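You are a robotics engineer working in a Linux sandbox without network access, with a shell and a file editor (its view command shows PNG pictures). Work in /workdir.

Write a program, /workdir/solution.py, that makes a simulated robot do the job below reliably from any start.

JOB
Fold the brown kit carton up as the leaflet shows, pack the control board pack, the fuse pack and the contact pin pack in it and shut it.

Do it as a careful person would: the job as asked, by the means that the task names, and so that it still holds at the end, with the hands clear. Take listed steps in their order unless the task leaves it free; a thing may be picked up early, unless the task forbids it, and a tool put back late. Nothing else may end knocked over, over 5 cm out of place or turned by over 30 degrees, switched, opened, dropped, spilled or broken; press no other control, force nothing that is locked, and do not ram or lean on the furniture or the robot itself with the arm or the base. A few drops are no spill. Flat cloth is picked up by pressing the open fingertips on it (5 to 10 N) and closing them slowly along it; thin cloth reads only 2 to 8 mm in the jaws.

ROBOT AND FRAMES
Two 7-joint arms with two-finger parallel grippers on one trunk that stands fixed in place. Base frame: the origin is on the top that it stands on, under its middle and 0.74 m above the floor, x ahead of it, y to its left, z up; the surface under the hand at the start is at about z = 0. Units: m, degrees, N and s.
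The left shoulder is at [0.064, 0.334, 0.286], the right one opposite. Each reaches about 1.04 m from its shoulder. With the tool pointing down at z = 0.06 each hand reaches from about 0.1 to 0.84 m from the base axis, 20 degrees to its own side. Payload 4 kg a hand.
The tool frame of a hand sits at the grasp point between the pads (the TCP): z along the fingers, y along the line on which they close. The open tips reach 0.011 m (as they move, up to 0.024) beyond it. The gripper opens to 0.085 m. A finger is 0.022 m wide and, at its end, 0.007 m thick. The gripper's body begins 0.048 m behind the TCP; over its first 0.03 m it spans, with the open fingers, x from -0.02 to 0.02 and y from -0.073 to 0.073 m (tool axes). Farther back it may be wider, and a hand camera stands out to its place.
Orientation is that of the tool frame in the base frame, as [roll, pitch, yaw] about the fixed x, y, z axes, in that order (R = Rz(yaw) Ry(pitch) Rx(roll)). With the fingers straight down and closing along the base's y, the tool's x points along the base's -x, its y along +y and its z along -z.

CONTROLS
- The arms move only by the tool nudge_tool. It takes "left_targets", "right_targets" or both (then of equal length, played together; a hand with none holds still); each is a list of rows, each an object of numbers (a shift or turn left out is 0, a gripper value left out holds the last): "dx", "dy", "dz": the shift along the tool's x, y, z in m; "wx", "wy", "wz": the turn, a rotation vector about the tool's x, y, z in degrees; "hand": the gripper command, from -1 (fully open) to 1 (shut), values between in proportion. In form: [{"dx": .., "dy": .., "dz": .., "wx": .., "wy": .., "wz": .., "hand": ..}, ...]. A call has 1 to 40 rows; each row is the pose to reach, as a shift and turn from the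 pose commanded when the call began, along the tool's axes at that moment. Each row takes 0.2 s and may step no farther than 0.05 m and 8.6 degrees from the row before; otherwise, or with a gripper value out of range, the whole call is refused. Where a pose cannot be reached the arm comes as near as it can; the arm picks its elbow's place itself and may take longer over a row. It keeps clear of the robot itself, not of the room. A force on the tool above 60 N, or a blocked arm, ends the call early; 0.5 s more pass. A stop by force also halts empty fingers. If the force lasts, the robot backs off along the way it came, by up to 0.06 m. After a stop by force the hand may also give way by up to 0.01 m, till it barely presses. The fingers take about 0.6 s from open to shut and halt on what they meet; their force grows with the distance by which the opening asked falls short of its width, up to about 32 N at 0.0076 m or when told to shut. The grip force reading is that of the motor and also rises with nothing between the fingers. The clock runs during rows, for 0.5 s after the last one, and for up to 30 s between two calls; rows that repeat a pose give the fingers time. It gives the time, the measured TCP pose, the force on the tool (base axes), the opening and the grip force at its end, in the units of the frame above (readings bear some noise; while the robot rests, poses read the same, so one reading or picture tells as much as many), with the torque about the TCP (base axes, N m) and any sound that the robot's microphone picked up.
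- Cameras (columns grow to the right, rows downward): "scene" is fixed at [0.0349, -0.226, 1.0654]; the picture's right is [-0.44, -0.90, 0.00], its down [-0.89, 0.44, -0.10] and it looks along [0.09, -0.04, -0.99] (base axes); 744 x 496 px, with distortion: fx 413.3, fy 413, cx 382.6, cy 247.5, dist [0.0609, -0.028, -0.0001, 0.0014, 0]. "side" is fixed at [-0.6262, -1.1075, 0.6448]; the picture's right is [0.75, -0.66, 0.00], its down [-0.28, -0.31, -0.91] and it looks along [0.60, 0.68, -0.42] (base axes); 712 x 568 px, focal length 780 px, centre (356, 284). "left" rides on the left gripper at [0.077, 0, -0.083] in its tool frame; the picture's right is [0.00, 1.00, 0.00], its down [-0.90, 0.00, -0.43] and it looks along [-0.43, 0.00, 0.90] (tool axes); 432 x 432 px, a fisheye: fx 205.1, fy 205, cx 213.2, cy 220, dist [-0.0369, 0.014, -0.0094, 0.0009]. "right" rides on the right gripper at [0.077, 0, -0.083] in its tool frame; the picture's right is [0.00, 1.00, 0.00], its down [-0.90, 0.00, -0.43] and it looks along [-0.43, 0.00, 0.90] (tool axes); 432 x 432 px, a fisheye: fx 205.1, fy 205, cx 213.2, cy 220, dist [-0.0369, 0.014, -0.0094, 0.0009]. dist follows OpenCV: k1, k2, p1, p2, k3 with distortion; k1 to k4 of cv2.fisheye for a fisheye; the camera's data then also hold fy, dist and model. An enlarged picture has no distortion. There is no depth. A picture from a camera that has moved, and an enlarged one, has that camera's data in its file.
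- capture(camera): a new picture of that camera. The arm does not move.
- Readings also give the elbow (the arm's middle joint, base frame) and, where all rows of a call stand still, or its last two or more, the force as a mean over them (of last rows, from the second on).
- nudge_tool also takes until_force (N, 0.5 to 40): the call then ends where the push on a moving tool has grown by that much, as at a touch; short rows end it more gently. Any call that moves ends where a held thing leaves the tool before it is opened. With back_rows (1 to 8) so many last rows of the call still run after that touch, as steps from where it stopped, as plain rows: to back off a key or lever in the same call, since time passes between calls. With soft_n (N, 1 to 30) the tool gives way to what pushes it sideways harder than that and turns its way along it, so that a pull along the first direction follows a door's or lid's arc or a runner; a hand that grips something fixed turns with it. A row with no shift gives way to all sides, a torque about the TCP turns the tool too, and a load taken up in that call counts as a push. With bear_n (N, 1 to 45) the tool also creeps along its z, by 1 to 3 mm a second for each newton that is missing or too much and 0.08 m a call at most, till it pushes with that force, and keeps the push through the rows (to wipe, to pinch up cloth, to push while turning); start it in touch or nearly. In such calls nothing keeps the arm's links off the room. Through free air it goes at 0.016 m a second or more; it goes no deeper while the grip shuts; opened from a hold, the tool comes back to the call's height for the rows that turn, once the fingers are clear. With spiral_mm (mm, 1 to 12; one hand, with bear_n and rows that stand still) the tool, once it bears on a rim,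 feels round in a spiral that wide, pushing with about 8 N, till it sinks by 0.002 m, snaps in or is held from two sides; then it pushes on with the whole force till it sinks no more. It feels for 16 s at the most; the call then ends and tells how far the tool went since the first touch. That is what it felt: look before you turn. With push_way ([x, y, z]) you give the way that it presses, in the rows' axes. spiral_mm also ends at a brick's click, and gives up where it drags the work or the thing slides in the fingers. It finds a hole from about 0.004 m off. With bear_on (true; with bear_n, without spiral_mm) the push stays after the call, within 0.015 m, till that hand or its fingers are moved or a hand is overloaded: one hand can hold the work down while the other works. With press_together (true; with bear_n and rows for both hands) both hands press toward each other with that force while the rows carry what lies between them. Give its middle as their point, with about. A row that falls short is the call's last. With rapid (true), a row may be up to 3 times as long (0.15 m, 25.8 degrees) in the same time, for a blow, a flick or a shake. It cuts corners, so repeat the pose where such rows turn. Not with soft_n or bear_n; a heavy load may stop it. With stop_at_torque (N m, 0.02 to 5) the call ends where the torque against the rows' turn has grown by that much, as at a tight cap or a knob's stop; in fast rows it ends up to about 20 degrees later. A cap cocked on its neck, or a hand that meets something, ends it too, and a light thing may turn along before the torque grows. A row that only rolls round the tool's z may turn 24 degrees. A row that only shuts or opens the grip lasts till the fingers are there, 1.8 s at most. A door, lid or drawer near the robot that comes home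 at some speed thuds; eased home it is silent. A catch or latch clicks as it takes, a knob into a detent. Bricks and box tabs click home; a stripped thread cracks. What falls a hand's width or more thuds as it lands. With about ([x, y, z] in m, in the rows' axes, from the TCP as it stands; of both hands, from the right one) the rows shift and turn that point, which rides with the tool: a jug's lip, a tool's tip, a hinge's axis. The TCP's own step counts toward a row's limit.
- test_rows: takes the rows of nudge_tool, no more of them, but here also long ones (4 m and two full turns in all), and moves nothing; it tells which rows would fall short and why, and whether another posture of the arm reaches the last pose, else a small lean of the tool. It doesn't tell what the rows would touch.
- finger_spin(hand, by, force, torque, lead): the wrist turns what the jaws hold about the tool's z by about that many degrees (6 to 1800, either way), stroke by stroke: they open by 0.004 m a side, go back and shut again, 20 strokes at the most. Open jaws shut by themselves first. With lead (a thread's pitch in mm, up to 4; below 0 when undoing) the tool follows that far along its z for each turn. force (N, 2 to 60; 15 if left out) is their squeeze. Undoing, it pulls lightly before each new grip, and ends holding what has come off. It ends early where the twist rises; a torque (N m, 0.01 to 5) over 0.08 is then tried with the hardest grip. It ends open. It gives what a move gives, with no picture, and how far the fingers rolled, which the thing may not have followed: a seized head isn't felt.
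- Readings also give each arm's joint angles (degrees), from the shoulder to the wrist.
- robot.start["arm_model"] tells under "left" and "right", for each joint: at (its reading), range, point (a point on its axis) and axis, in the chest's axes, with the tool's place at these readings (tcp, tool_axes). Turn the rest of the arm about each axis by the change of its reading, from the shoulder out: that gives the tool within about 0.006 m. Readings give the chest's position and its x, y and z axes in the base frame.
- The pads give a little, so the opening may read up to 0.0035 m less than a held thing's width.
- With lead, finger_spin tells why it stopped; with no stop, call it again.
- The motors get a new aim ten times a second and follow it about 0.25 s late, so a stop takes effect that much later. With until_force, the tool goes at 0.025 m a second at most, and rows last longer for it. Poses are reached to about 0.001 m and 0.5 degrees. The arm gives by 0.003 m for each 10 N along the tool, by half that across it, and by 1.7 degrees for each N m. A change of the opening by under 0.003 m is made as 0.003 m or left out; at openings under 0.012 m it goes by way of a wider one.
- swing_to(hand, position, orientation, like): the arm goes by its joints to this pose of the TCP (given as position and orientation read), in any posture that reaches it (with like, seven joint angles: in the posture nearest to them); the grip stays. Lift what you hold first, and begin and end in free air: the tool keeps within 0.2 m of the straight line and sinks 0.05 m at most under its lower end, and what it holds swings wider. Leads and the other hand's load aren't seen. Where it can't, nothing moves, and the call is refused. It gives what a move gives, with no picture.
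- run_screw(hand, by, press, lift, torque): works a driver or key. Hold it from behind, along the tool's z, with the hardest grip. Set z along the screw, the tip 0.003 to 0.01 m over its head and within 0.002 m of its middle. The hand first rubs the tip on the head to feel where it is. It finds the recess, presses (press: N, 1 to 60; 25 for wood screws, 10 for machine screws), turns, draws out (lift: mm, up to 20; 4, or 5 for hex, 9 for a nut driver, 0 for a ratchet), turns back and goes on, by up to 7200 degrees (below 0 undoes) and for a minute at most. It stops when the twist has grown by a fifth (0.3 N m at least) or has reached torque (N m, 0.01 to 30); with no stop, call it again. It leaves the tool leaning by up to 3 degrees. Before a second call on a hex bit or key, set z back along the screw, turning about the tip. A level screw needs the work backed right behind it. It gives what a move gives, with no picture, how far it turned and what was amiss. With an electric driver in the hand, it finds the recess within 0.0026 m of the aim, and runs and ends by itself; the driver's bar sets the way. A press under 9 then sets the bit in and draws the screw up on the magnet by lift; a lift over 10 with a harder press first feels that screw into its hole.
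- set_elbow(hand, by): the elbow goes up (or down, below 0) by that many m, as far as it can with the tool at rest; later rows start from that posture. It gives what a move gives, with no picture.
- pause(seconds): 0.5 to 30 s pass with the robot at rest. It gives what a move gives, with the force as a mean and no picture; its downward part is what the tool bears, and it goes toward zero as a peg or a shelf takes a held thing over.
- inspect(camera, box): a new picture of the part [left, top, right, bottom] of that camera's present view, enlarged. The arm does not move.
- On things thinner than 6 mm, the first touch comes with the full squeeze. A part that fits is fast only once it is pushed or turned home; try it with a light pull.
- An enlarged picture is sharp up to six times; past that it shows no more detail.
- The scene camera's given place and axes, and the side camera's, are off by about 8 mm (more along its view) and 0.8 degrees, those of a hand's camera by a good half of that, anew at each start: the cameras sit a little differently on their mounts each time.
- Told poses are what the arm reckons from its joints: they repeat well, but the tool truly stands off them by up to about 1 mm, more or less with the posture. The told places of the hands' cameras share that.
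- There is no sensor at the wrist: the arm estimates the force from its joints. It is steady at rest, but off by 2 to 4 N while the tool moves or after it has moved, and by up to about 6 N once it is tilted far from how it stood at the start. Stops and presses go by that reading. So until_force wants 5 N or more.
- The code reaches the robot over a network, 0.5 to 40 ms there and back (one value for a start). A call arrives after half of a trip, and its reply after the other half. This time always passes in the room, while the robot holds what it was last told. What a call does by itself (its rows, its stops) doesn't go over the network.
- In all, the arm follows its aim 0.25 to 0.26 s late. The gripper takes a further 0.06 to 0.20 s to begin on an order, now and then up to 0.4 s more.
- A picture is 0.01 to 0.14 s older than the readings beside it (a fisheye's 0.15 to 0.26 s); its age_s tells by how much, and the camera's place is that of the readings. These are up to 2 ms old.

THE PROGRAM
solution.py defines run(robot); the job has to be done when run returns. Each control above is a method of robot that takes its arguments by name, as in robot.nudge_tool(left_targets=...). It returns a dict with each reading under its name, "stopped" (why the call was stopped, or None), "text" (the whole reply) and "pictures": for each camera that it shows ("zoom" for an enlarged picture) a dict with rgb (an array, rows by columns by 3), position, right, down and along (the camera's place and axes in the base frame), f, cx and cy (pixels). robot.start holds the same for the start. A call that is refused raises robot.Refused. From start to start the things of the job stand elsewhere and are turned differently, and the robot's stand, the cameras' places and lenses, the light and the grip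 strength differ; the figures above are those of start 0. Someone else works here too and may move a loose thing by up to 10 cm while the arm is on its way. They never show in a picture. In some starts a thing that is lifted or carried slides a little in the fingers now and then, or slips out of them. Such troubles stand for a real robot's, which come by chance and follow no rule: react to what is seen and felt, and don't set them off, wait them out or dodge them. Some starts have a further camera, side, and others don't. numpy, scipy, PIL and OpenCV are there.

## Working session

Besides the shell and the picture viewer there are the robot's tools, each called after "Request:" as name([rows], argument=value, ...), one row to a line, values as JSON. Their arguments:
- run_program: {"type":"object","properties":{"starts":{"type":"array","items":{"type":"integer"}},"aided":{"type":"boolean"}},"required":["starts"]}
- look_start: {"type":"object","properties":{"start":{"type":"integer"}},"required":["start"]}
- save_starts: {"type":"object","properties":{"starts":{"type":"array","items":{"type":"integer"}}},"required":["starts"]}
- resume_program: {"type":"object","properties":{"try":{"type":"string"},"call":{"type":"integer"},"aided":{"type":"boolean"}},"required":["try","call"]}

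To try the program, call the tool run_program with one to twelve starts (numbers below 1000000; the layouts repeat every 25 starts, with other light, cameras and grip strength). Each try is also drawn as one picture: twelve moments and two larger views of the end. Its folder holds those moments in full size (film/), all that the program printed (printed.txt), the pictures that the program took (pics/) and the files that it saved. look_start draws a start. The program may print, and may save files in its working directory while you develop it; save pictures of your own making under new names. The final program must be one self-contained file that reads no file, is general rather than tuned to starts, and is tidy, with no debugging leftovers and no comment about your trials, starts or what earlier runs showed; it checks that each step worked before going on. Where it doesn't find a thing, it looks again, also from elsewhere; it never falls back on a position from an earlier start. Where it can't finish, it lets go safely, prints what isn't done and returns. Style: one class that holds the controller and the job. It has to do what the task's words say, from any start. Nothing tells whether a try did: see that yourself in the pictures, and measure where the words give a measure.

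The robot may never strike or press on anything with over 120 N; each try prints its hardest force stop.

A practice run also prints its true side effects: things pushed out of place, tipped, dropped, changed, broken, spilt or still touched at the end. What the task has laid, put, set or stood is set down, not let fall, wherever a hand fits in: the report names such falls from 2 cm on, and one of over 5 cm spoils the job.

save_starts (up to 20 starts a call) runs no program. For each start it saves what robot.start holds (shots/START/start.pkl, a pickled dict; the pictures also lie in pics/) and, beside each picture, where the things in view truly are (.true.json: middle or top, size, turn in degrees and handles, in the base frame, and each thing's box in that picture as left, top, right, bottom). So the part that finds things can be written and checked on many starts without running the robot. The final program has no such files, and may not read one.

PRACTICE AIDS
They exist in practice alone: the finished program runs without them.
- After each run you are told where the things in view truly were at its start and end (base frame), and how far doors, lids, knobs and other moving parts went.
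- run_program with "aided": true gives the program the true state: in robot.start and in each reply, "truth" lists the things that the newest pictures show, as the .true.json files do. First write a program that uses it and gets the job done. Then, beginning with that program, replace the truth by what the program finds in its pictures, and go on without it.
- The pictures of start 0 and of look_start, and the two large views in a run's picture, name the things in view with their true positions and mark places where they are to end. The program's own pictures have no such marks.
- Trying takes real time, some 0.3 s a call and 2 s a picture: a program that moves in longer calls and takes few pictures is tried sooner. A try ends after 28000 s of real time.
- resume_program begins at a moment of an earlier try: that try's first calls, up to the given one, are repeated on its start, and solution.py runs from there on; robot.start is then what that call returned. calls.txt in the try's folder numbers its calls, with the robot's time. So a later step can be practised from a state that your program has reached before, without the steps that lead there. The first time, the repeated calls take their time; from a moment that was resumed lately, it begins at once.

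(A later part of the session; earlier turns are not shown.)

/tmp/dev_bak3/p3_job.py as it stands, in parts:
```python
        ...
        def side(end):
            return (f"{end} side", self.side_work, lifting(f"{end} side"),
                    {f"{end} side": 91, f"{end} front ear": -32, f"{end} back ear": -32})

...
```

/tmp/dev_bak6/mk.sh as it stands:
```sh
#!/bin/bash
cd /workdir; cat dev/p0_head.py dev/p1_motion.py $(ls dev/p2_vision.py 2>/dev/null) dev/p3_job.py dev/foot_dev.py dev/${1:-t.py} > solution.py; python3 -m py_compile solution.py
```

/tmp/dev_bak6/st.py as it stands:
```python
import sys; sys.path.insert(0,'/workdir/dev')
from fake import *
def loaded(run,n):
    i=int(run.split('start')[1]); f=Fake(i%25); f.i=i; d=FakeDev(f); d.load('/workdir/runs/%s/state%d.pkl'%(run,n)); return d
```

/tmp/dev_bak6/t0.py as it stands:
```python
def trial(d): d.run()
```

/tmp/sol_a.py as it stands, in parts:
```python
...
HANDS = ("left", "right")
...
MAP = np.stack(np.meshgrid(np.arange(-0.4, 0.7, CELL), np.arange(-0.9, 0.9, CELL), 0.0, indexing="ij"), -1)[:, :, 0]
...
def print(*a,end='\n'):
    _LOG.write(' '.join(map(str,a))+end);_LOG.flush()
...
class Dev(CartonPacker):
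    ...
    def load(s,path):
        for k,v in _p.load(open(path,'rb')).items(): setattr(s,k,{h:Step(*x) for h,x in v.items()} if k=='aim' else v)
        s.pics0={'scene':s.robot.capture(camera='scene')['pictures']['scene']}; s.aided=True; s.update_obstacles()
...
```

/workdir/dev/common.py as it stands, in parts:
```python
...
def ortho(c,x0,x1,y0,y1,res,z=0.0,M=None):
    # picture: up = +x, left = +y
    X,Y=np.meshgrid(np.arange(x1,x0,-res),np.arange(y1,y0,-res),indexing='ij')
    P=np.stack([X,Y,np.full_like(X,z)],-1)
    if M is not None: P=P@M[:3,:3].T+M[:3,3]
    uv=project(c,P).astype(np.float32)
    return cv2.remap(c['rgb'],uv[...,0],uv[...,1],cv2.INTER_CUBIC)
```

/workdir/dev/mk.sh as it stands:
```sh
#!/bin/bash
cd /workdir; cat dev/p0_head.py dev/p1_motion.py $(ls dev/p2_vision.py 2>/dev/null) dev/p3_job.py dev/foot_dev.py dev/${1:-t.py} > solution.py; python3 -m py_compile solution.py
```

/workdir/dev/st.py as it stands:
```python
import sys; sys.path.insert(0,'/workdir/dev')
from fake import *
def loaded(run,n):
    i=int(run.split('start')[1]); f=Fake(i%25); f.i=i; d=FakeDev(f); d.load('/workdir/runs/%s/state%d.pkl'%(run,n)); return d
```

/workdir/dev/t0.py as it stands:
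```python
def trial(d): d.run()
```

```bash
cd /workdir/dev; sed -n '766,783p;796,806p' ../runs/069_start25/calls.txt | tr '\n' ';'; echo; sed -n 1,22p ../runs/069_start25/log.txt | cut -c1-200; cat fake.py; cat ../runs/069_start25/printed.txt | head
```

```text
766 1223.2 s swing_to;767 1224.1 s nudge_tool;768 1225.1 s pause;769 1225.1 s capture;770 1226.5 s nudge_tool;771 1228.1 s nudge_tool;772 1229.2 s nudge_tool;773 1231.5 s nudge_tool;774 1235.4 s swing_to;775 1237.7 s swing_to;776 1240.5 s swing_to;777 1242.4 s swing_to;778 1244.1 s swing_to;779 1245.1 s pause;780 1245.2 s capture;781 1246.2 s pause;782 1246.2 s capture;783 1247.5 s nudge_tool;796 1268.8 s swing_to;797 1269.7 s nudge_tool;798 1270.7 s pause;799 1270.7 s capture;800 1272.1 s nudge_tool;801 1273.9 s nudge_tool;802 1275.5 s nudge_tool;803 1277.2 s nudge_tool;804 1280.2 s swing_to;805 1282.3 s swing_to;806 1285.5 s swing_to;
#56 t113 c14  survey [ 0.041 -0.162] -18 err [1.  0.6] 0.2  shots11
#56 t113 c20 station far side [0.135 0.075] 0 
#77 t160 c21 aside pin [ 0.32 -0.69]
#91 t179 c22  moved16 [ 0.067 -0.102] -14 err [2. 1.] -0.2  
#105 t198 c22  moved24 [0.137 0.037] 0 err [0.9 0.5] 0.0  
#120 t214 c23  moved12 [0.134 0.061] 0 err [ 1.1 -1.1] -0.0  
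#134 t226 c25 == far side l 0.1 -0.0 v c0.7 pin -0.06,0.00 0.4 0.4 v c2.4
  #139 swing_to ['stopped (right hand): the force on the tool passed its limit at 60 N (the readings are from after the stop); the commanded pose is now the measured one']
#171 t291 c26  track [0.132 0.07 ] -0 err [0.8 0.3] -0.1 {'far side': (89, 91), 'far front ear': (-33, -32), 'far back ear': (-33, -32)} 
#171 t291 c30 station near side [0.18  0.155] 12 
#190 t321 c31  moved19 [0.176 0.129] 12 err [ 1.7 -0.2] -0.1  
#208 t343 c33 == near side r -0.1 0.0 v c0.4 pin 0.06,0.00 -0.4 -0.4 v c2.4
#247 t409 c34  track [0.178 0.151] 13 err [0.4 1.3] -0.2 {'near side': (89, 90), 'near front ear': (-33, -31), 'near back ear': (-31, -31)} 
#247 t409 c34 == far front ear r 0.0 0.0 v c2.2 pin 0.00,0.10 0.5 -0.0 u c1.6
#276 t452 c35  track [0.178 0.151] 13 err [-0.1  1.5] -0.2 {'far front ear': (85, 84)} 
#276 t452 c36 == far back ear l 0.0 -0.2 v c1.6 pin -0.03,-0.04 0.5 -0.0 v c1.3
#305 t502 c40  track [0.178 0.152] 13 err [0.8 0. ] -0.1 {'far back ear': (86, 84)} 
#305 t502 c43 station near front ear [0.18  0.035] 0 
#322 t528 c44  moved10 [0.182 0.036] 5 err [0.6 1.3] 0.1  
#336 t543 c45 == near front ear r 0.0 0.0 v c0.4 pin 0.03,0.04 -0.2 0.2 v c0.9
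#359 t579 c46  track [0.18  0.035] 2 err [0.4 1.8] 0.2 {'near front ear': (85, 83)} 
#359 t579 c50 station near back ear [ 0.165 -0.045] 0 
# offline stand-in: kinematics only, for checking the planner
import sys,os; sys.path.insert(0,'/workdir/dev'); os.chdir('/tmp')
from common import *
src=open(os.environ.get('SOL','/workdir/solution.py')).read(); G={}; exec(compile(src,'solution.py','exec'),G); globals().update({k:v for k,v in G.items() if k not in('print','project','run')})
import builtins; G['print']=builtins.print
class Fake:
    class Refused(Exception): pass
    def __init__(s,i):
        s.start=start(i); s.T=truth(i); s.start['truth']=s.tr(); s.k=CartonPacker(s); s.q={h:s.k.joints(h) for h in HANDS}; s.cmd={h:s.k.aim[h].pose for h in HANDS}; s.w={h:.085 for h in HANDS}; s.t=0
    def tr(s): return [dict(t) for t in s.T.values()]
    def reply(s,text=''):
        r=dict(stopped=None,text=text,time=s.t,truth=s.tr(),pictures=s.start['pictures'])
        for h in HANDS:
            T=s.cmd[h].copy(); low=tip_of(Step(T,s.w[h]))[2]+tip_corner(T[:3,:3],-UP)[2]
            if low<-0.004: T[2,3]+=0.003-low
            r.update({h+'_position':T[:3,3].tolist(),h+'_orientation':Rotation.from_matrix(T[:3,:3]).as_euler('xyz',degrees=True).tolist(),h+'_force':[0,0,0],h+'_grip_width':s.w[h],h+'_joint angles':np.degrees(s.q[h]).round(1).tolist()})
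        return r
    def nudge_tool(s,**a):
        text=''
        for h in HANDS:
            C=s.cmd[h]
            for r in a.get(h+'_targets',[]):
                T=C@frame(Rotation.from_rotvec([r['wx'],r['wy'],r['wz']],degrees=True).as_matrix(),[r['dx'],r['dy'],r['dz']])
                q,m=s.k.inverse(h,s.q[h][None],T[None],4); s.q[h]=q[0]; s.cmd[h]=T; s.w[h]=(1-r['hand'])/2*WIDE
                if m[0]>0.003: text='out of reach'; break
        s.t+=0.5+0.2*max(len(a.get(h+'_targets',[])) for h in HANDS)
        return s.reply(text)
    def swing_to(s,hand,position,orientation,like):
        s.t+=0.7+np.abs(np.radians(like)-s.q[hand]).max(); s.q[hand]=np.radians(like); s.cmd[hand]=s.k.forward(hand,s.q[hand])[0]; return s.reply()
    def capture(s,**a): return s.reply()
    inspect=pause=capture
class FakeDev(G['Dev']):
    def lag(s,h):
        f=sys._getframe(1); n=f.f_code.co_name; L=f.f_locals
        return (L['depth']*UP*.9 if 'early' in L else .006*UP) if n=='pin' else (L['wanted']*L['out'] if 'wanted' in L else .003*UP) if n=='lift' else .003*UP if n=='drag' else np.zeros(3)
    def measured(s,h):
        m=super().measured(h); f=sys._getframe(1)
        return Step(m.pose,m.width+.008) if f.f_code.co_name in('pick','holds') else m
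    def note(s,r): s.state=r; s.sounds.append('click'); return r
    def zoom(s,*a): pass
    def save(s): pass
    def look(s,*c): return []
    def track(s,*a,**k): s.update_obstacles()
    def find_pack(s,n,v): return True
    def survey(s):
        T=s.robot.r.T; s.seen=T; s.carton,_=s.true_state(); s.clear_view()
        def put(t): return on_table(*t['centre'][:2],t['yaw'])
        i=s.robot.r.i
        for j in range(i%25,200,25):
            if os.path.exists('/workdir/shots/%d'%j): T={**truth(j),**T}
        s.packs={n:put(T[n]) for n in PACKS if n in T}
        V=[s.view_of('scene',s.robot.start['pictures']['scene'])]; s.find_leaflet(V); s.map_table(V)
        cl=[np.zeros((0,3))]; away=np.ones(MAP.shape[:2],bool)
        for n,t in T.items():
            if 'size' not in t or 'carton' in n or n=='inside' or n in PACKS: continue
            x,y,z=t['size']; P=apply(put(t),fill(rectangle(x,y,0.02),0.005)); away[cells(P)]=False
            if n=='leaflet': x/=2;y/=2; s.leaflet=apply(put(t),fill(np.array([(-x,-y,0),(x,-y,0),(x,-y+.135,z),(-x,-y+.135,z)]),0.015))
            else: cl.append(P[::4])
        for x,y in((0,0),(.064,.334),(.064,-.334)): away[np.linalg.norm(MAP[...,:2]-(x,y),axis=-1)<.06]=False
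        s.leaflet=s.leaflet+(float(os.environ.get('PUSH',0)),0,0)
        s.clutter=np.concatenate(cl); s.open=distance_in(away); s.update_obstacles()
        print('start',s.carton[:2,3].round(2),'%.0f'%np.degrees(s.carton[1,0]),'side',np.sign(s.lengthwise[1]),{n.split()[-2]:p[:2,3].round(2).tolist() for n,p in s.packs.items()})
    def stage(s,plan,pin):
        s.costs=getattr(s,'costs','')+' %s:%.1f'%(''.join(w[0] for w in s.now.split()),plan.cost+(pin.cost if pin else 0))
        if os.environ.get('V'): return super().stage(plan,pin)
        return CartonPacker.stage(s,plan,pin)
    def folds(s):
        F=super().folds()
        if os.environ.get('ORDER'): F=[F[k] for k in (0,2,3,1,4,5)]+F[6:]
        return F
    def shut(s,*a): CartonPacker.shut(s,*a)
    def run(s):
        super().run(); print(getattr(s,'costs',''))
G['Dev']=FakeDev
if __name__=='__main__':
    for i in eval(sys.argv[1]):
        print('-----',i); f=Fake(i); f.i=i; G['run'](f); sys.stdout.flush()
```

View /workdir/runs/069_start25/film.png

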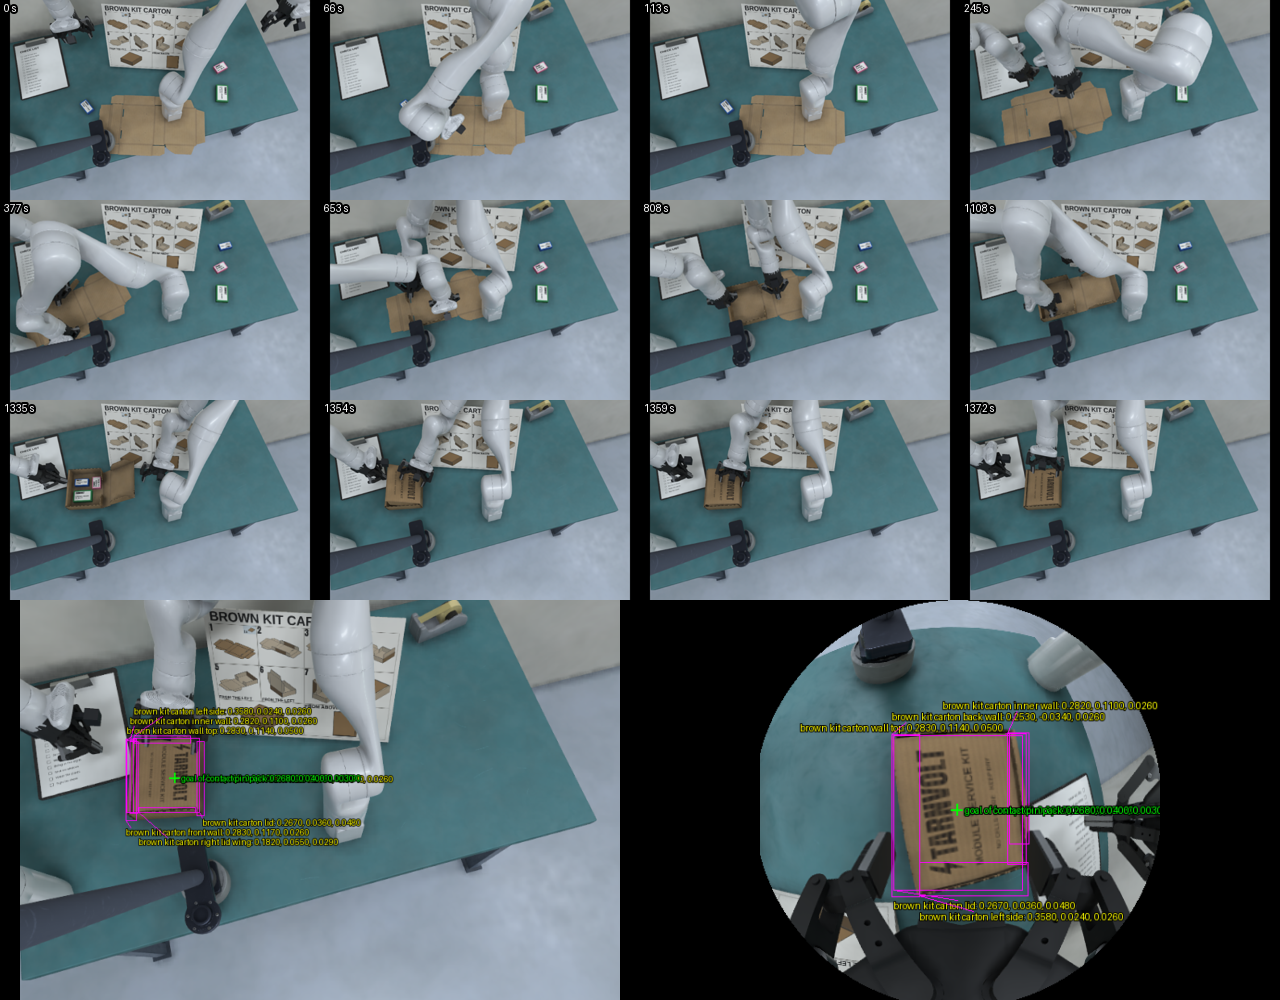

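```bash
cd /workdir/dev; export OMP_NUM_THREADS=1 OPENBLAS_NUM_THREADS=1; ./mk.sh t0.py; cat > /tmp/a.py <<'E'
import sys; sys.path.insert(0,'/workdir/dev')
from st import *
import pickle,glob
for f in sorted(glob.glob('/workdir/runs/06[89]_start*/map.pkl')):
    m=pickle.load(open(f,'rb')); I=MAP[m['inland']>0]; L=m['leaflet']
    c=cv2.minAreaRect(I[:,:2].astype(np.float32))
    print(f.split('/')[3],int(f.split('/')[3].split('start')[1])%25,'x',I[:,0].min().round(3),I[:,0].max().round(3),'y',I[:,1].min().round(2),I[:,1].max().round(2),'ang %.1f'%c[2],'leaflet x',L[:,0].min().round(2),L[:,0].max().round(2))
d=loaded('069_start25',760)
for h in HANDS:
    pass
print(d.packs)
E
python3 /tmp/a.py; python3 - <<'E'
import json,glob
for i in (0,10,20,8,22,11,2,4,3,18):
    t=json.load(open(sorted(glob.glob('/workdir/shots/%d/pics/*scene*.true.json'%i))[0]))
    t=t if isinstance(t,list) else t.get('things',t)
    print(i,[(x['name'],[round(v,2) for v in x.get('centre',x.get('top'))[:2]],round(x.get('yaw',0))) for x in t if 'carton' not in x['name'] and 'pack' not in x['name'] and x['name']!='inside'])
E
```

```text
068_start44 19 x -0.09 0.625 y -0.89 0.4 ang 90.0 leaflet x 0.27 0.48
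068_start54 4 x -0.095 0.635 y -0.49 0.8 ang 0.4 leaflet x 0.37 0.53
068_start56 6 x -0.095 0.62 y -0.89 0.4 ang 90.0 leaflet x -0.23 -0.09
068_start57 7 x -0.375 0.34 y -0.64 0.64 ang 90.0 leaflet x -0.31 -0.07
068_start59 9 x -0.315 0.385 y -0.69 0.6 ang 90.0 leaflet x 0.39 0.54
068_start63 13 x -0.09 0.625 y -0.9 0.4 ang 90.0 leaflet x -0.24 -0.1
068_start65 15 x -0.4 0.295 y -0.39 0.9 ang 90.0 leaflet x -0.27 -0.11
068_start67 17 x -0.375 0.34 y -0.74 0.55 ang 90.0 leaflet x -0.25 -0.07
068_start76 1 x -0.38 0.345 y -0.45 0.85 ang 0.4 leaflet x 0.34 0.48
068_start80 5 x -0.33 0.395 y -0.69 0.6 ang -0.0 leaflet x 0.4 0.53
069_start25 0 x -0.09 0.625 y -0.89 0.4 ang 90.0 leaflet x 0.23 0.5
069_start28 3 x -0.375 0.345 y -0.45 0.85 ang 90.0 leaflet x -0.3 -0.1
069_start37 12 x -0.38 0.335 y -0.45 0.84 ang 90.0 leaflet x -0.3 -0.11
069_start39 14 x -0.375 0.34 y -0.39 0.89 ang 90.0 leaflet x -0.31 -0.09
069_start41 16 x -0.325 0.39 y -0.9 0.4 ang 90.0 leaflet x -0.24 -0.05
069_start43 18 x -0.4 0.29 y -0.4 0.89 ang 89.6 leaflet x 0.29 0.43
069_start46 21 x -0.375 0.345 y -0.84 0.45 ang 90.0 leaflet x -0.31 -0.1
069_start48 23 x -0.38 0.335 y -0.45 0.85 ang 90.0 leaflet x -0.26 -0.08
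069_start49 24 x -0.315 0.39 y -0.83 0.39 ang 90.0 leaflet x 0.39 0.56
069_start59 9 x -0.315 0.385 y -0.69 0.6 ang 90.0 leaflet x 0.39 0.54
069_start67 17 x -0.38 0.34 y -0.74 0.55 ang 90.0 leaflet x -0.25 -0.07
069_start80 5 x -0.33 0.395 y -0.69 0.6 ang -0.0 leaflet x -0.24 -0.08
{'fuse pack': array([[-0.2107, -0.9775,  0.    ,  0.2094],
       [ 0.9775, -0.2107,  0.    , -0.6199],
       [ 0.    ,  0.    ,  1.    ,  0.    ],
       [ 0.    ,  0.    ,  0.    ,  1.    ]]), 'contact pin pack': array([[-0.0033,  1.    ,  0.    ,  0.3206],
       [-1.    , -0.0033,  0.    , -0.6877],
       [ 0.    ,  0.    ,  1.    ,  0.    ],
       [ 0.    ,  0.    ,  0.    ,  1.    ]])}
0 [('leaflet', [0.39, -0.33], -109), ('tape dispenser', [0.53, -0.73], -80), ('clipboard', [0.46, 0.23], -87)]
10 [('leaflet', [0.33, -0.13], -93), ('tape dispenser', [0.43, -0.73], -80), ('clipboard', [0.36, 0.23], -87)]
20 [('leaflet', [0.35, -0.14], -83), ('tape dispenser', [0.48, -0.68], -80), ('clipboard', [0.41, 0.28], -87)]
8 [('leaflet', [0.39, -0.17], -77), ('tape dispenser', [0.53, -0.73], -80), ('clipboard', [0.46, 0.23], -87)]
22 [('leaflet', [0.4, -0.15], -75), ('clipboard', [0.46, 0.23], -87), ('tape dispenser', [0.53, -0.73], -80)]
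11 [('leaflet', [0.38, -0.26], -92), ('clipboard', [0.46, 0.23], -87)]
2 [('leaflet', [0.43, -0.34], -94), ('clipboard', [0.46, 0.23], -87)]
4 [('leaflet', [0.47, 0.19], -94), ('clipboard', [0.46, 0.63], -87), ('tape dispenser', [0.53, -0.33], -80)]
3 []
18 []
```

```bash
cd /workdir/dev; cat > /tmp/a.py <<'E'
import glob,cv2,numpy as np
ims=[]
for r in ('068_start56','068_start63','068_start59','069_start43'):
    p=sorted(glob.glob('/workdir/runs/%s/pics/*scene.png'%r)); ims.append(np.hstack([cv2.resize(cv2.imread(f),None,fx=.6,fy=.6,interpolation=cv2.INTER_AREA) for f in p[:2]]))
cv2.imwrite('s1.png',np.vstack([np.hstack(ims[:2]),np.hstack(ims[2:])]))
E
python3 /tmp/a.py; cat rec.py common.py | head -70
```

```text
import sys,time; sys.path.insert(0,'/workdir/dev')
from fake import *
np.set_printoptions(precision=2,suppress=True,linewidth=200)
class Run:
    def __init__(s,D):
        s.D=D=D if D[0]=='/' else '/workdir/runs/'+D
        calls=[int(l.split()[0]) for l in open(D+'/calls.txt') if l.split()[-1] in('capture','inspect')] if os.path.exists(D+'/calls.txt') else None
        F=sorted([f[:-4] for f in glob.glob(D+'/pics/*.png') if not os.path.basename(f).startswith('000') and os.path.exists(f[:-4]+'.json')],key=lambda f:int(os.path.basename(f).split('_')[0]))
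        s.file=dict(zip(calls,F)); s.calls=calls; s.records=pickle.load(open(D+'/records.pkl','rb'))
        s.d=CartonPacker(Fake(0)); s.d.look=None
    def view(s,n):
        f=s.file[n]; return s.d.view_of(f.split('_')[-1],load(f))
    def rgb(s,n): return load(s.file[n])['rgb']
    def setup(s,r):
        d=s.d; d.carton,d.angles,d.camera_errors,d.casts=r['carton'],r['angles'],dict(r['errors']),dict(r['casts'])
        return [s.view(x['n']) for x in r['shots']]
    def draw(s,n,view,pose,angles,scale=2,reach=0.004):
        im=cv2.resize(s.rgb(n),None,fx=scale,fy=scale,interpolation=cv2.INTER_CUBIC)
        for both in s.d.cover(view,pose,angles)[1]:
            cv2.polylines(im,[np.round(16*np.clip((both[1]+.5)*scale-.5,-4000,4000)).astype(np.int32)],True,(255,0,0),1,cv2.LINE_AA,4)
        for p in s.d.edges(view,pose,angles,reach)[3]: cv2.circle(im,np.round((p+.5)*scale-.5).astype(int),1,(255,255,0),-1)
        return im
def sheet(ims,cols,name='s1.png'):
    h=max(i.shape[0] for i in ims);w=max(i.shape[1] for i in ims); S=np.zeros((h*((len(ims)+cols-1)//cols),w*cols,3),np.uint8)
    for k,i in enumerate(ims): S[k//cols*h:k//cols*h+i.shape[0],k%cols*w:k%cols*w+i.shape[1]]=i
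    cv2.imwrite('/workdir/dev/'+name,S[:,:,::-1])
import json,pickle,glob,numpy as np,cv2
def start(i): return pickle.load(open(f'/workdir/shots/{i}/start.pkl','rb'))
def truth(i):
    T={}
    for f in glob.glob(f'/workdir/shots/{i}/pics/*.true.json'):
        for t in json.load(open(f))['things']: T[t['name'].replace('brown kit carton ','')]=t
    return T
def load(path):
    c=json.load(open(path+'.json')); c['rgb']=cv2.imread(path+'.png')[:,:,::-1].copy(); return c
def project(c,P):
    P=np.asarray(P,float); R=np.array([c['right'],c['down'],c['along']]); q=(P-np.array(c['position']))@R.T
    z=np.maximum(q[...,2],1e-6); x=q[...,0]/z; y=q[...,1]/z; d=c.get('dist')
    if c.get('model')=='fisheye':
        r=np.hypot(q[...,0],q[...,1]); t=np.arctan2(r,q[...,2]); t2=t*t
        s=t*(1+t2*(d[0]+t2*(d[1]+t2*(d[2]+t2*d[3]))))/np.maximum(r,1e-9); x=q[...,0]*s; y=q[...,1]*s
    elif d is not None:
        r2=x*x+y*y; k=1+r2*(d[0]+r2*(d[1]+r2*d[4])); x,y=x*k+2*d[2]*x*y+d[3]*(r2+2*x*x),y*k+d[2]*(r2+2*y*y)+2*d[3]*x*y
    return np.stack([c['cx']+c['f']*x,c['cy']+c.get('fy',c['f'])*y],-1)
def ortho(c,x0,x1,y0,y1,res,z=0.0,M=None):
    # picture: up = +x, left = +y
    X,Y=np.meshgrid(np.arange(x1,x0,-res),np.arange(y1,y0,-res),indexing='ij')
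    P=np.stack([X,Y,np.full_like(X,z)],-1)
    if M is not None: P=P@M[:3,:3].T+M[:3,3]
    uv=project(c,P).astype(np.float32)
    return cv2.remap(c['rgb'],uv[...,0],uv[...,1],cv2.INTER_CUBIC)
```

View /workdir/dev/s1.png

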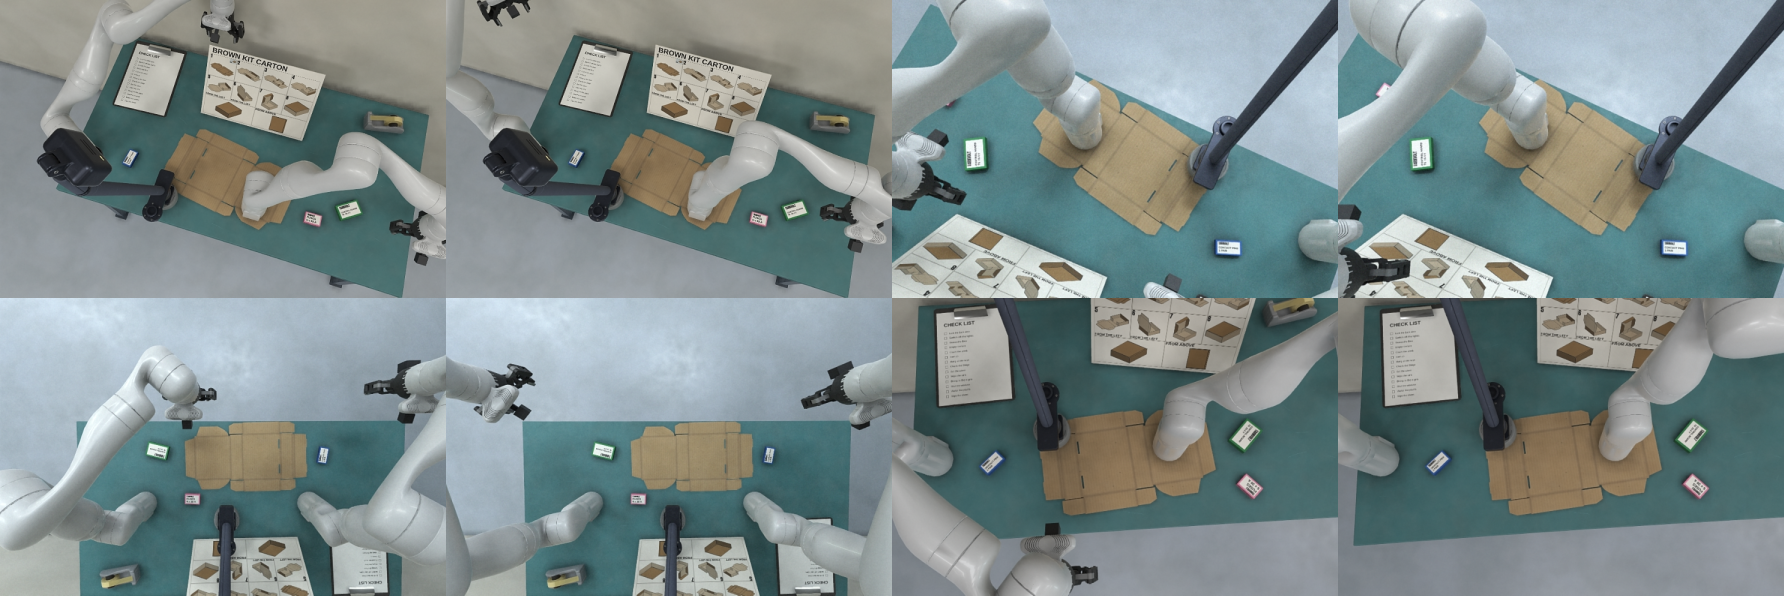

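```bash
cd /workdir/dev; cat > /tmp/a.py <<'E'
import glob,cv2,numpy as np,json
ims=[]
for f in sorted(glob.glob('/workdir/shots/*/pics/*side.true.json')):
    T=[t for t in json.load(open(f))['things'] if t['name']=='leaflet']
    if T:
        c=json.load(open(f.replace('.true',''))); t=T[0]; a=np.radians(t['yaw']); n=np.array([-np.sin(a),np.cos(a)]); v=np.array(t['centre'][:2])-c['position'][:2]
        ims.append((float(n@v/np.linalg.norm(v)),f,t))
ims.sort(key=lambda x:x[0]); print([(round(a,2),f.split('/')[3]) for a,f,t in ims]); print(ims[0][2])
out=[]
for a,f,t in ims[:4]:
    im=cv2.imread(f.replace('.true.json','.png')); l,tp,r,b=[int(x) for x in t['box']]; im=im[max(0,tp-20):b+20,max(0,l-20):r+20]; out.append(cv2.resize(im,None,fx=400/im.shape[0],fy=400/im.shape[0],interpolation=cv2.INTER_CUBIC))
cv2.imwrite('s1.png',np.hstack(out))
E
python3 /tmp/a.py
```

```text
[(-0.37, '75'), (0.48, '125'), (0.48, '100'), (0.53, '25'), (0.55, '0'), (0.58, '50'), (0.58, '20'), (0.59, '22'), (0.62, '6'), (0.65, '29'), (0.66, '8'), (0.66, '11'), (0.71, '27'), (0.71, '31'), (0.71, '4'), (0.74, '10'), (0.75, '19'), (0.79, '13'), (0.84, '2')]
{'name': 'leaflet', 'centre': [0.388, -0.327, 0.133], 'size': [0.42, 0.193, 0.265], 'yaw': -109.0, 'tilt': 0, 'foot_top_z': [0.0, 0.265], 'box': [422, 190, 634, 449]}
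```

View /workdir/dev/s1.png

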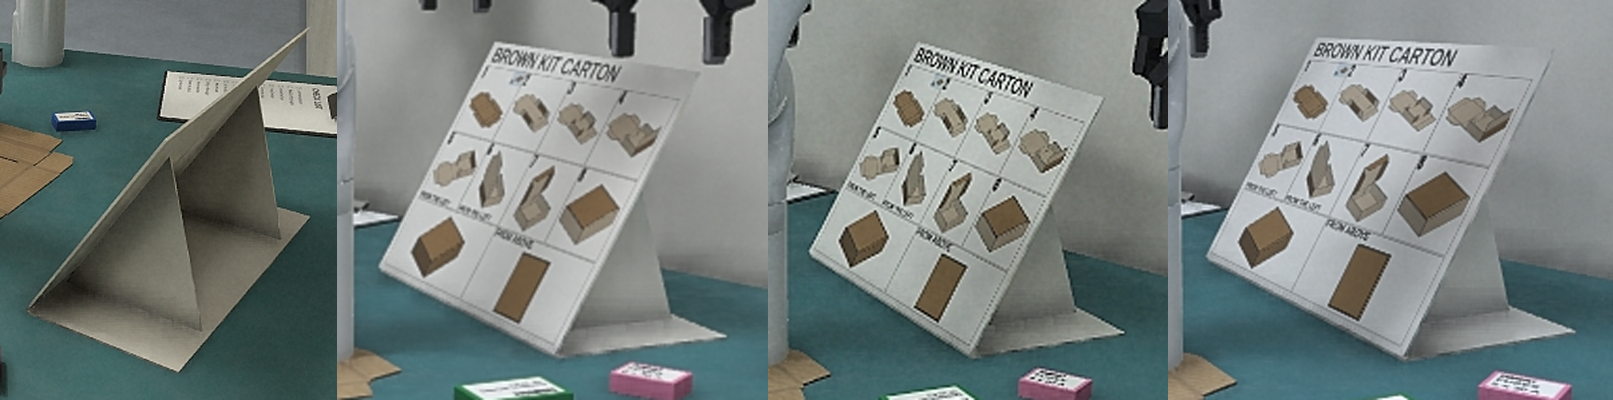

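```bash
cd /workdir/dev; cat > /tmp/a.py <<'E'
import sys; sys.path.insert(0,'/workdir/dev')
from common import *
out=[]
for f in ('/workdir/runs/068_start56/pics/000_scene','/workdir/shots/10/pics/000_scene','/workdir/shots/20/pics/000_scene','/workdir/shots/9/pics/000_scene'):
    c=load(f); o=ortho(c,-1.0,1.2,-1.8,1.8,0.005,z=-0.74).copy()
    for x in np.arange(-1,1.2,.2):
        r=int((1.2-x)/.005); o[r-1:r,::6]=(255,0,0); cv2.putText(o,'%.1f'%x,(2,r),0,.45,(255,255,0),1)
    out.append(o)
cv2.imwrite('s1.png',np.vstack([np.hstack(out[:2]),np.hstack(out[2:])])[:,:,::-1])
E
python3 /tmp/a.py
```

```text
(no output)
```

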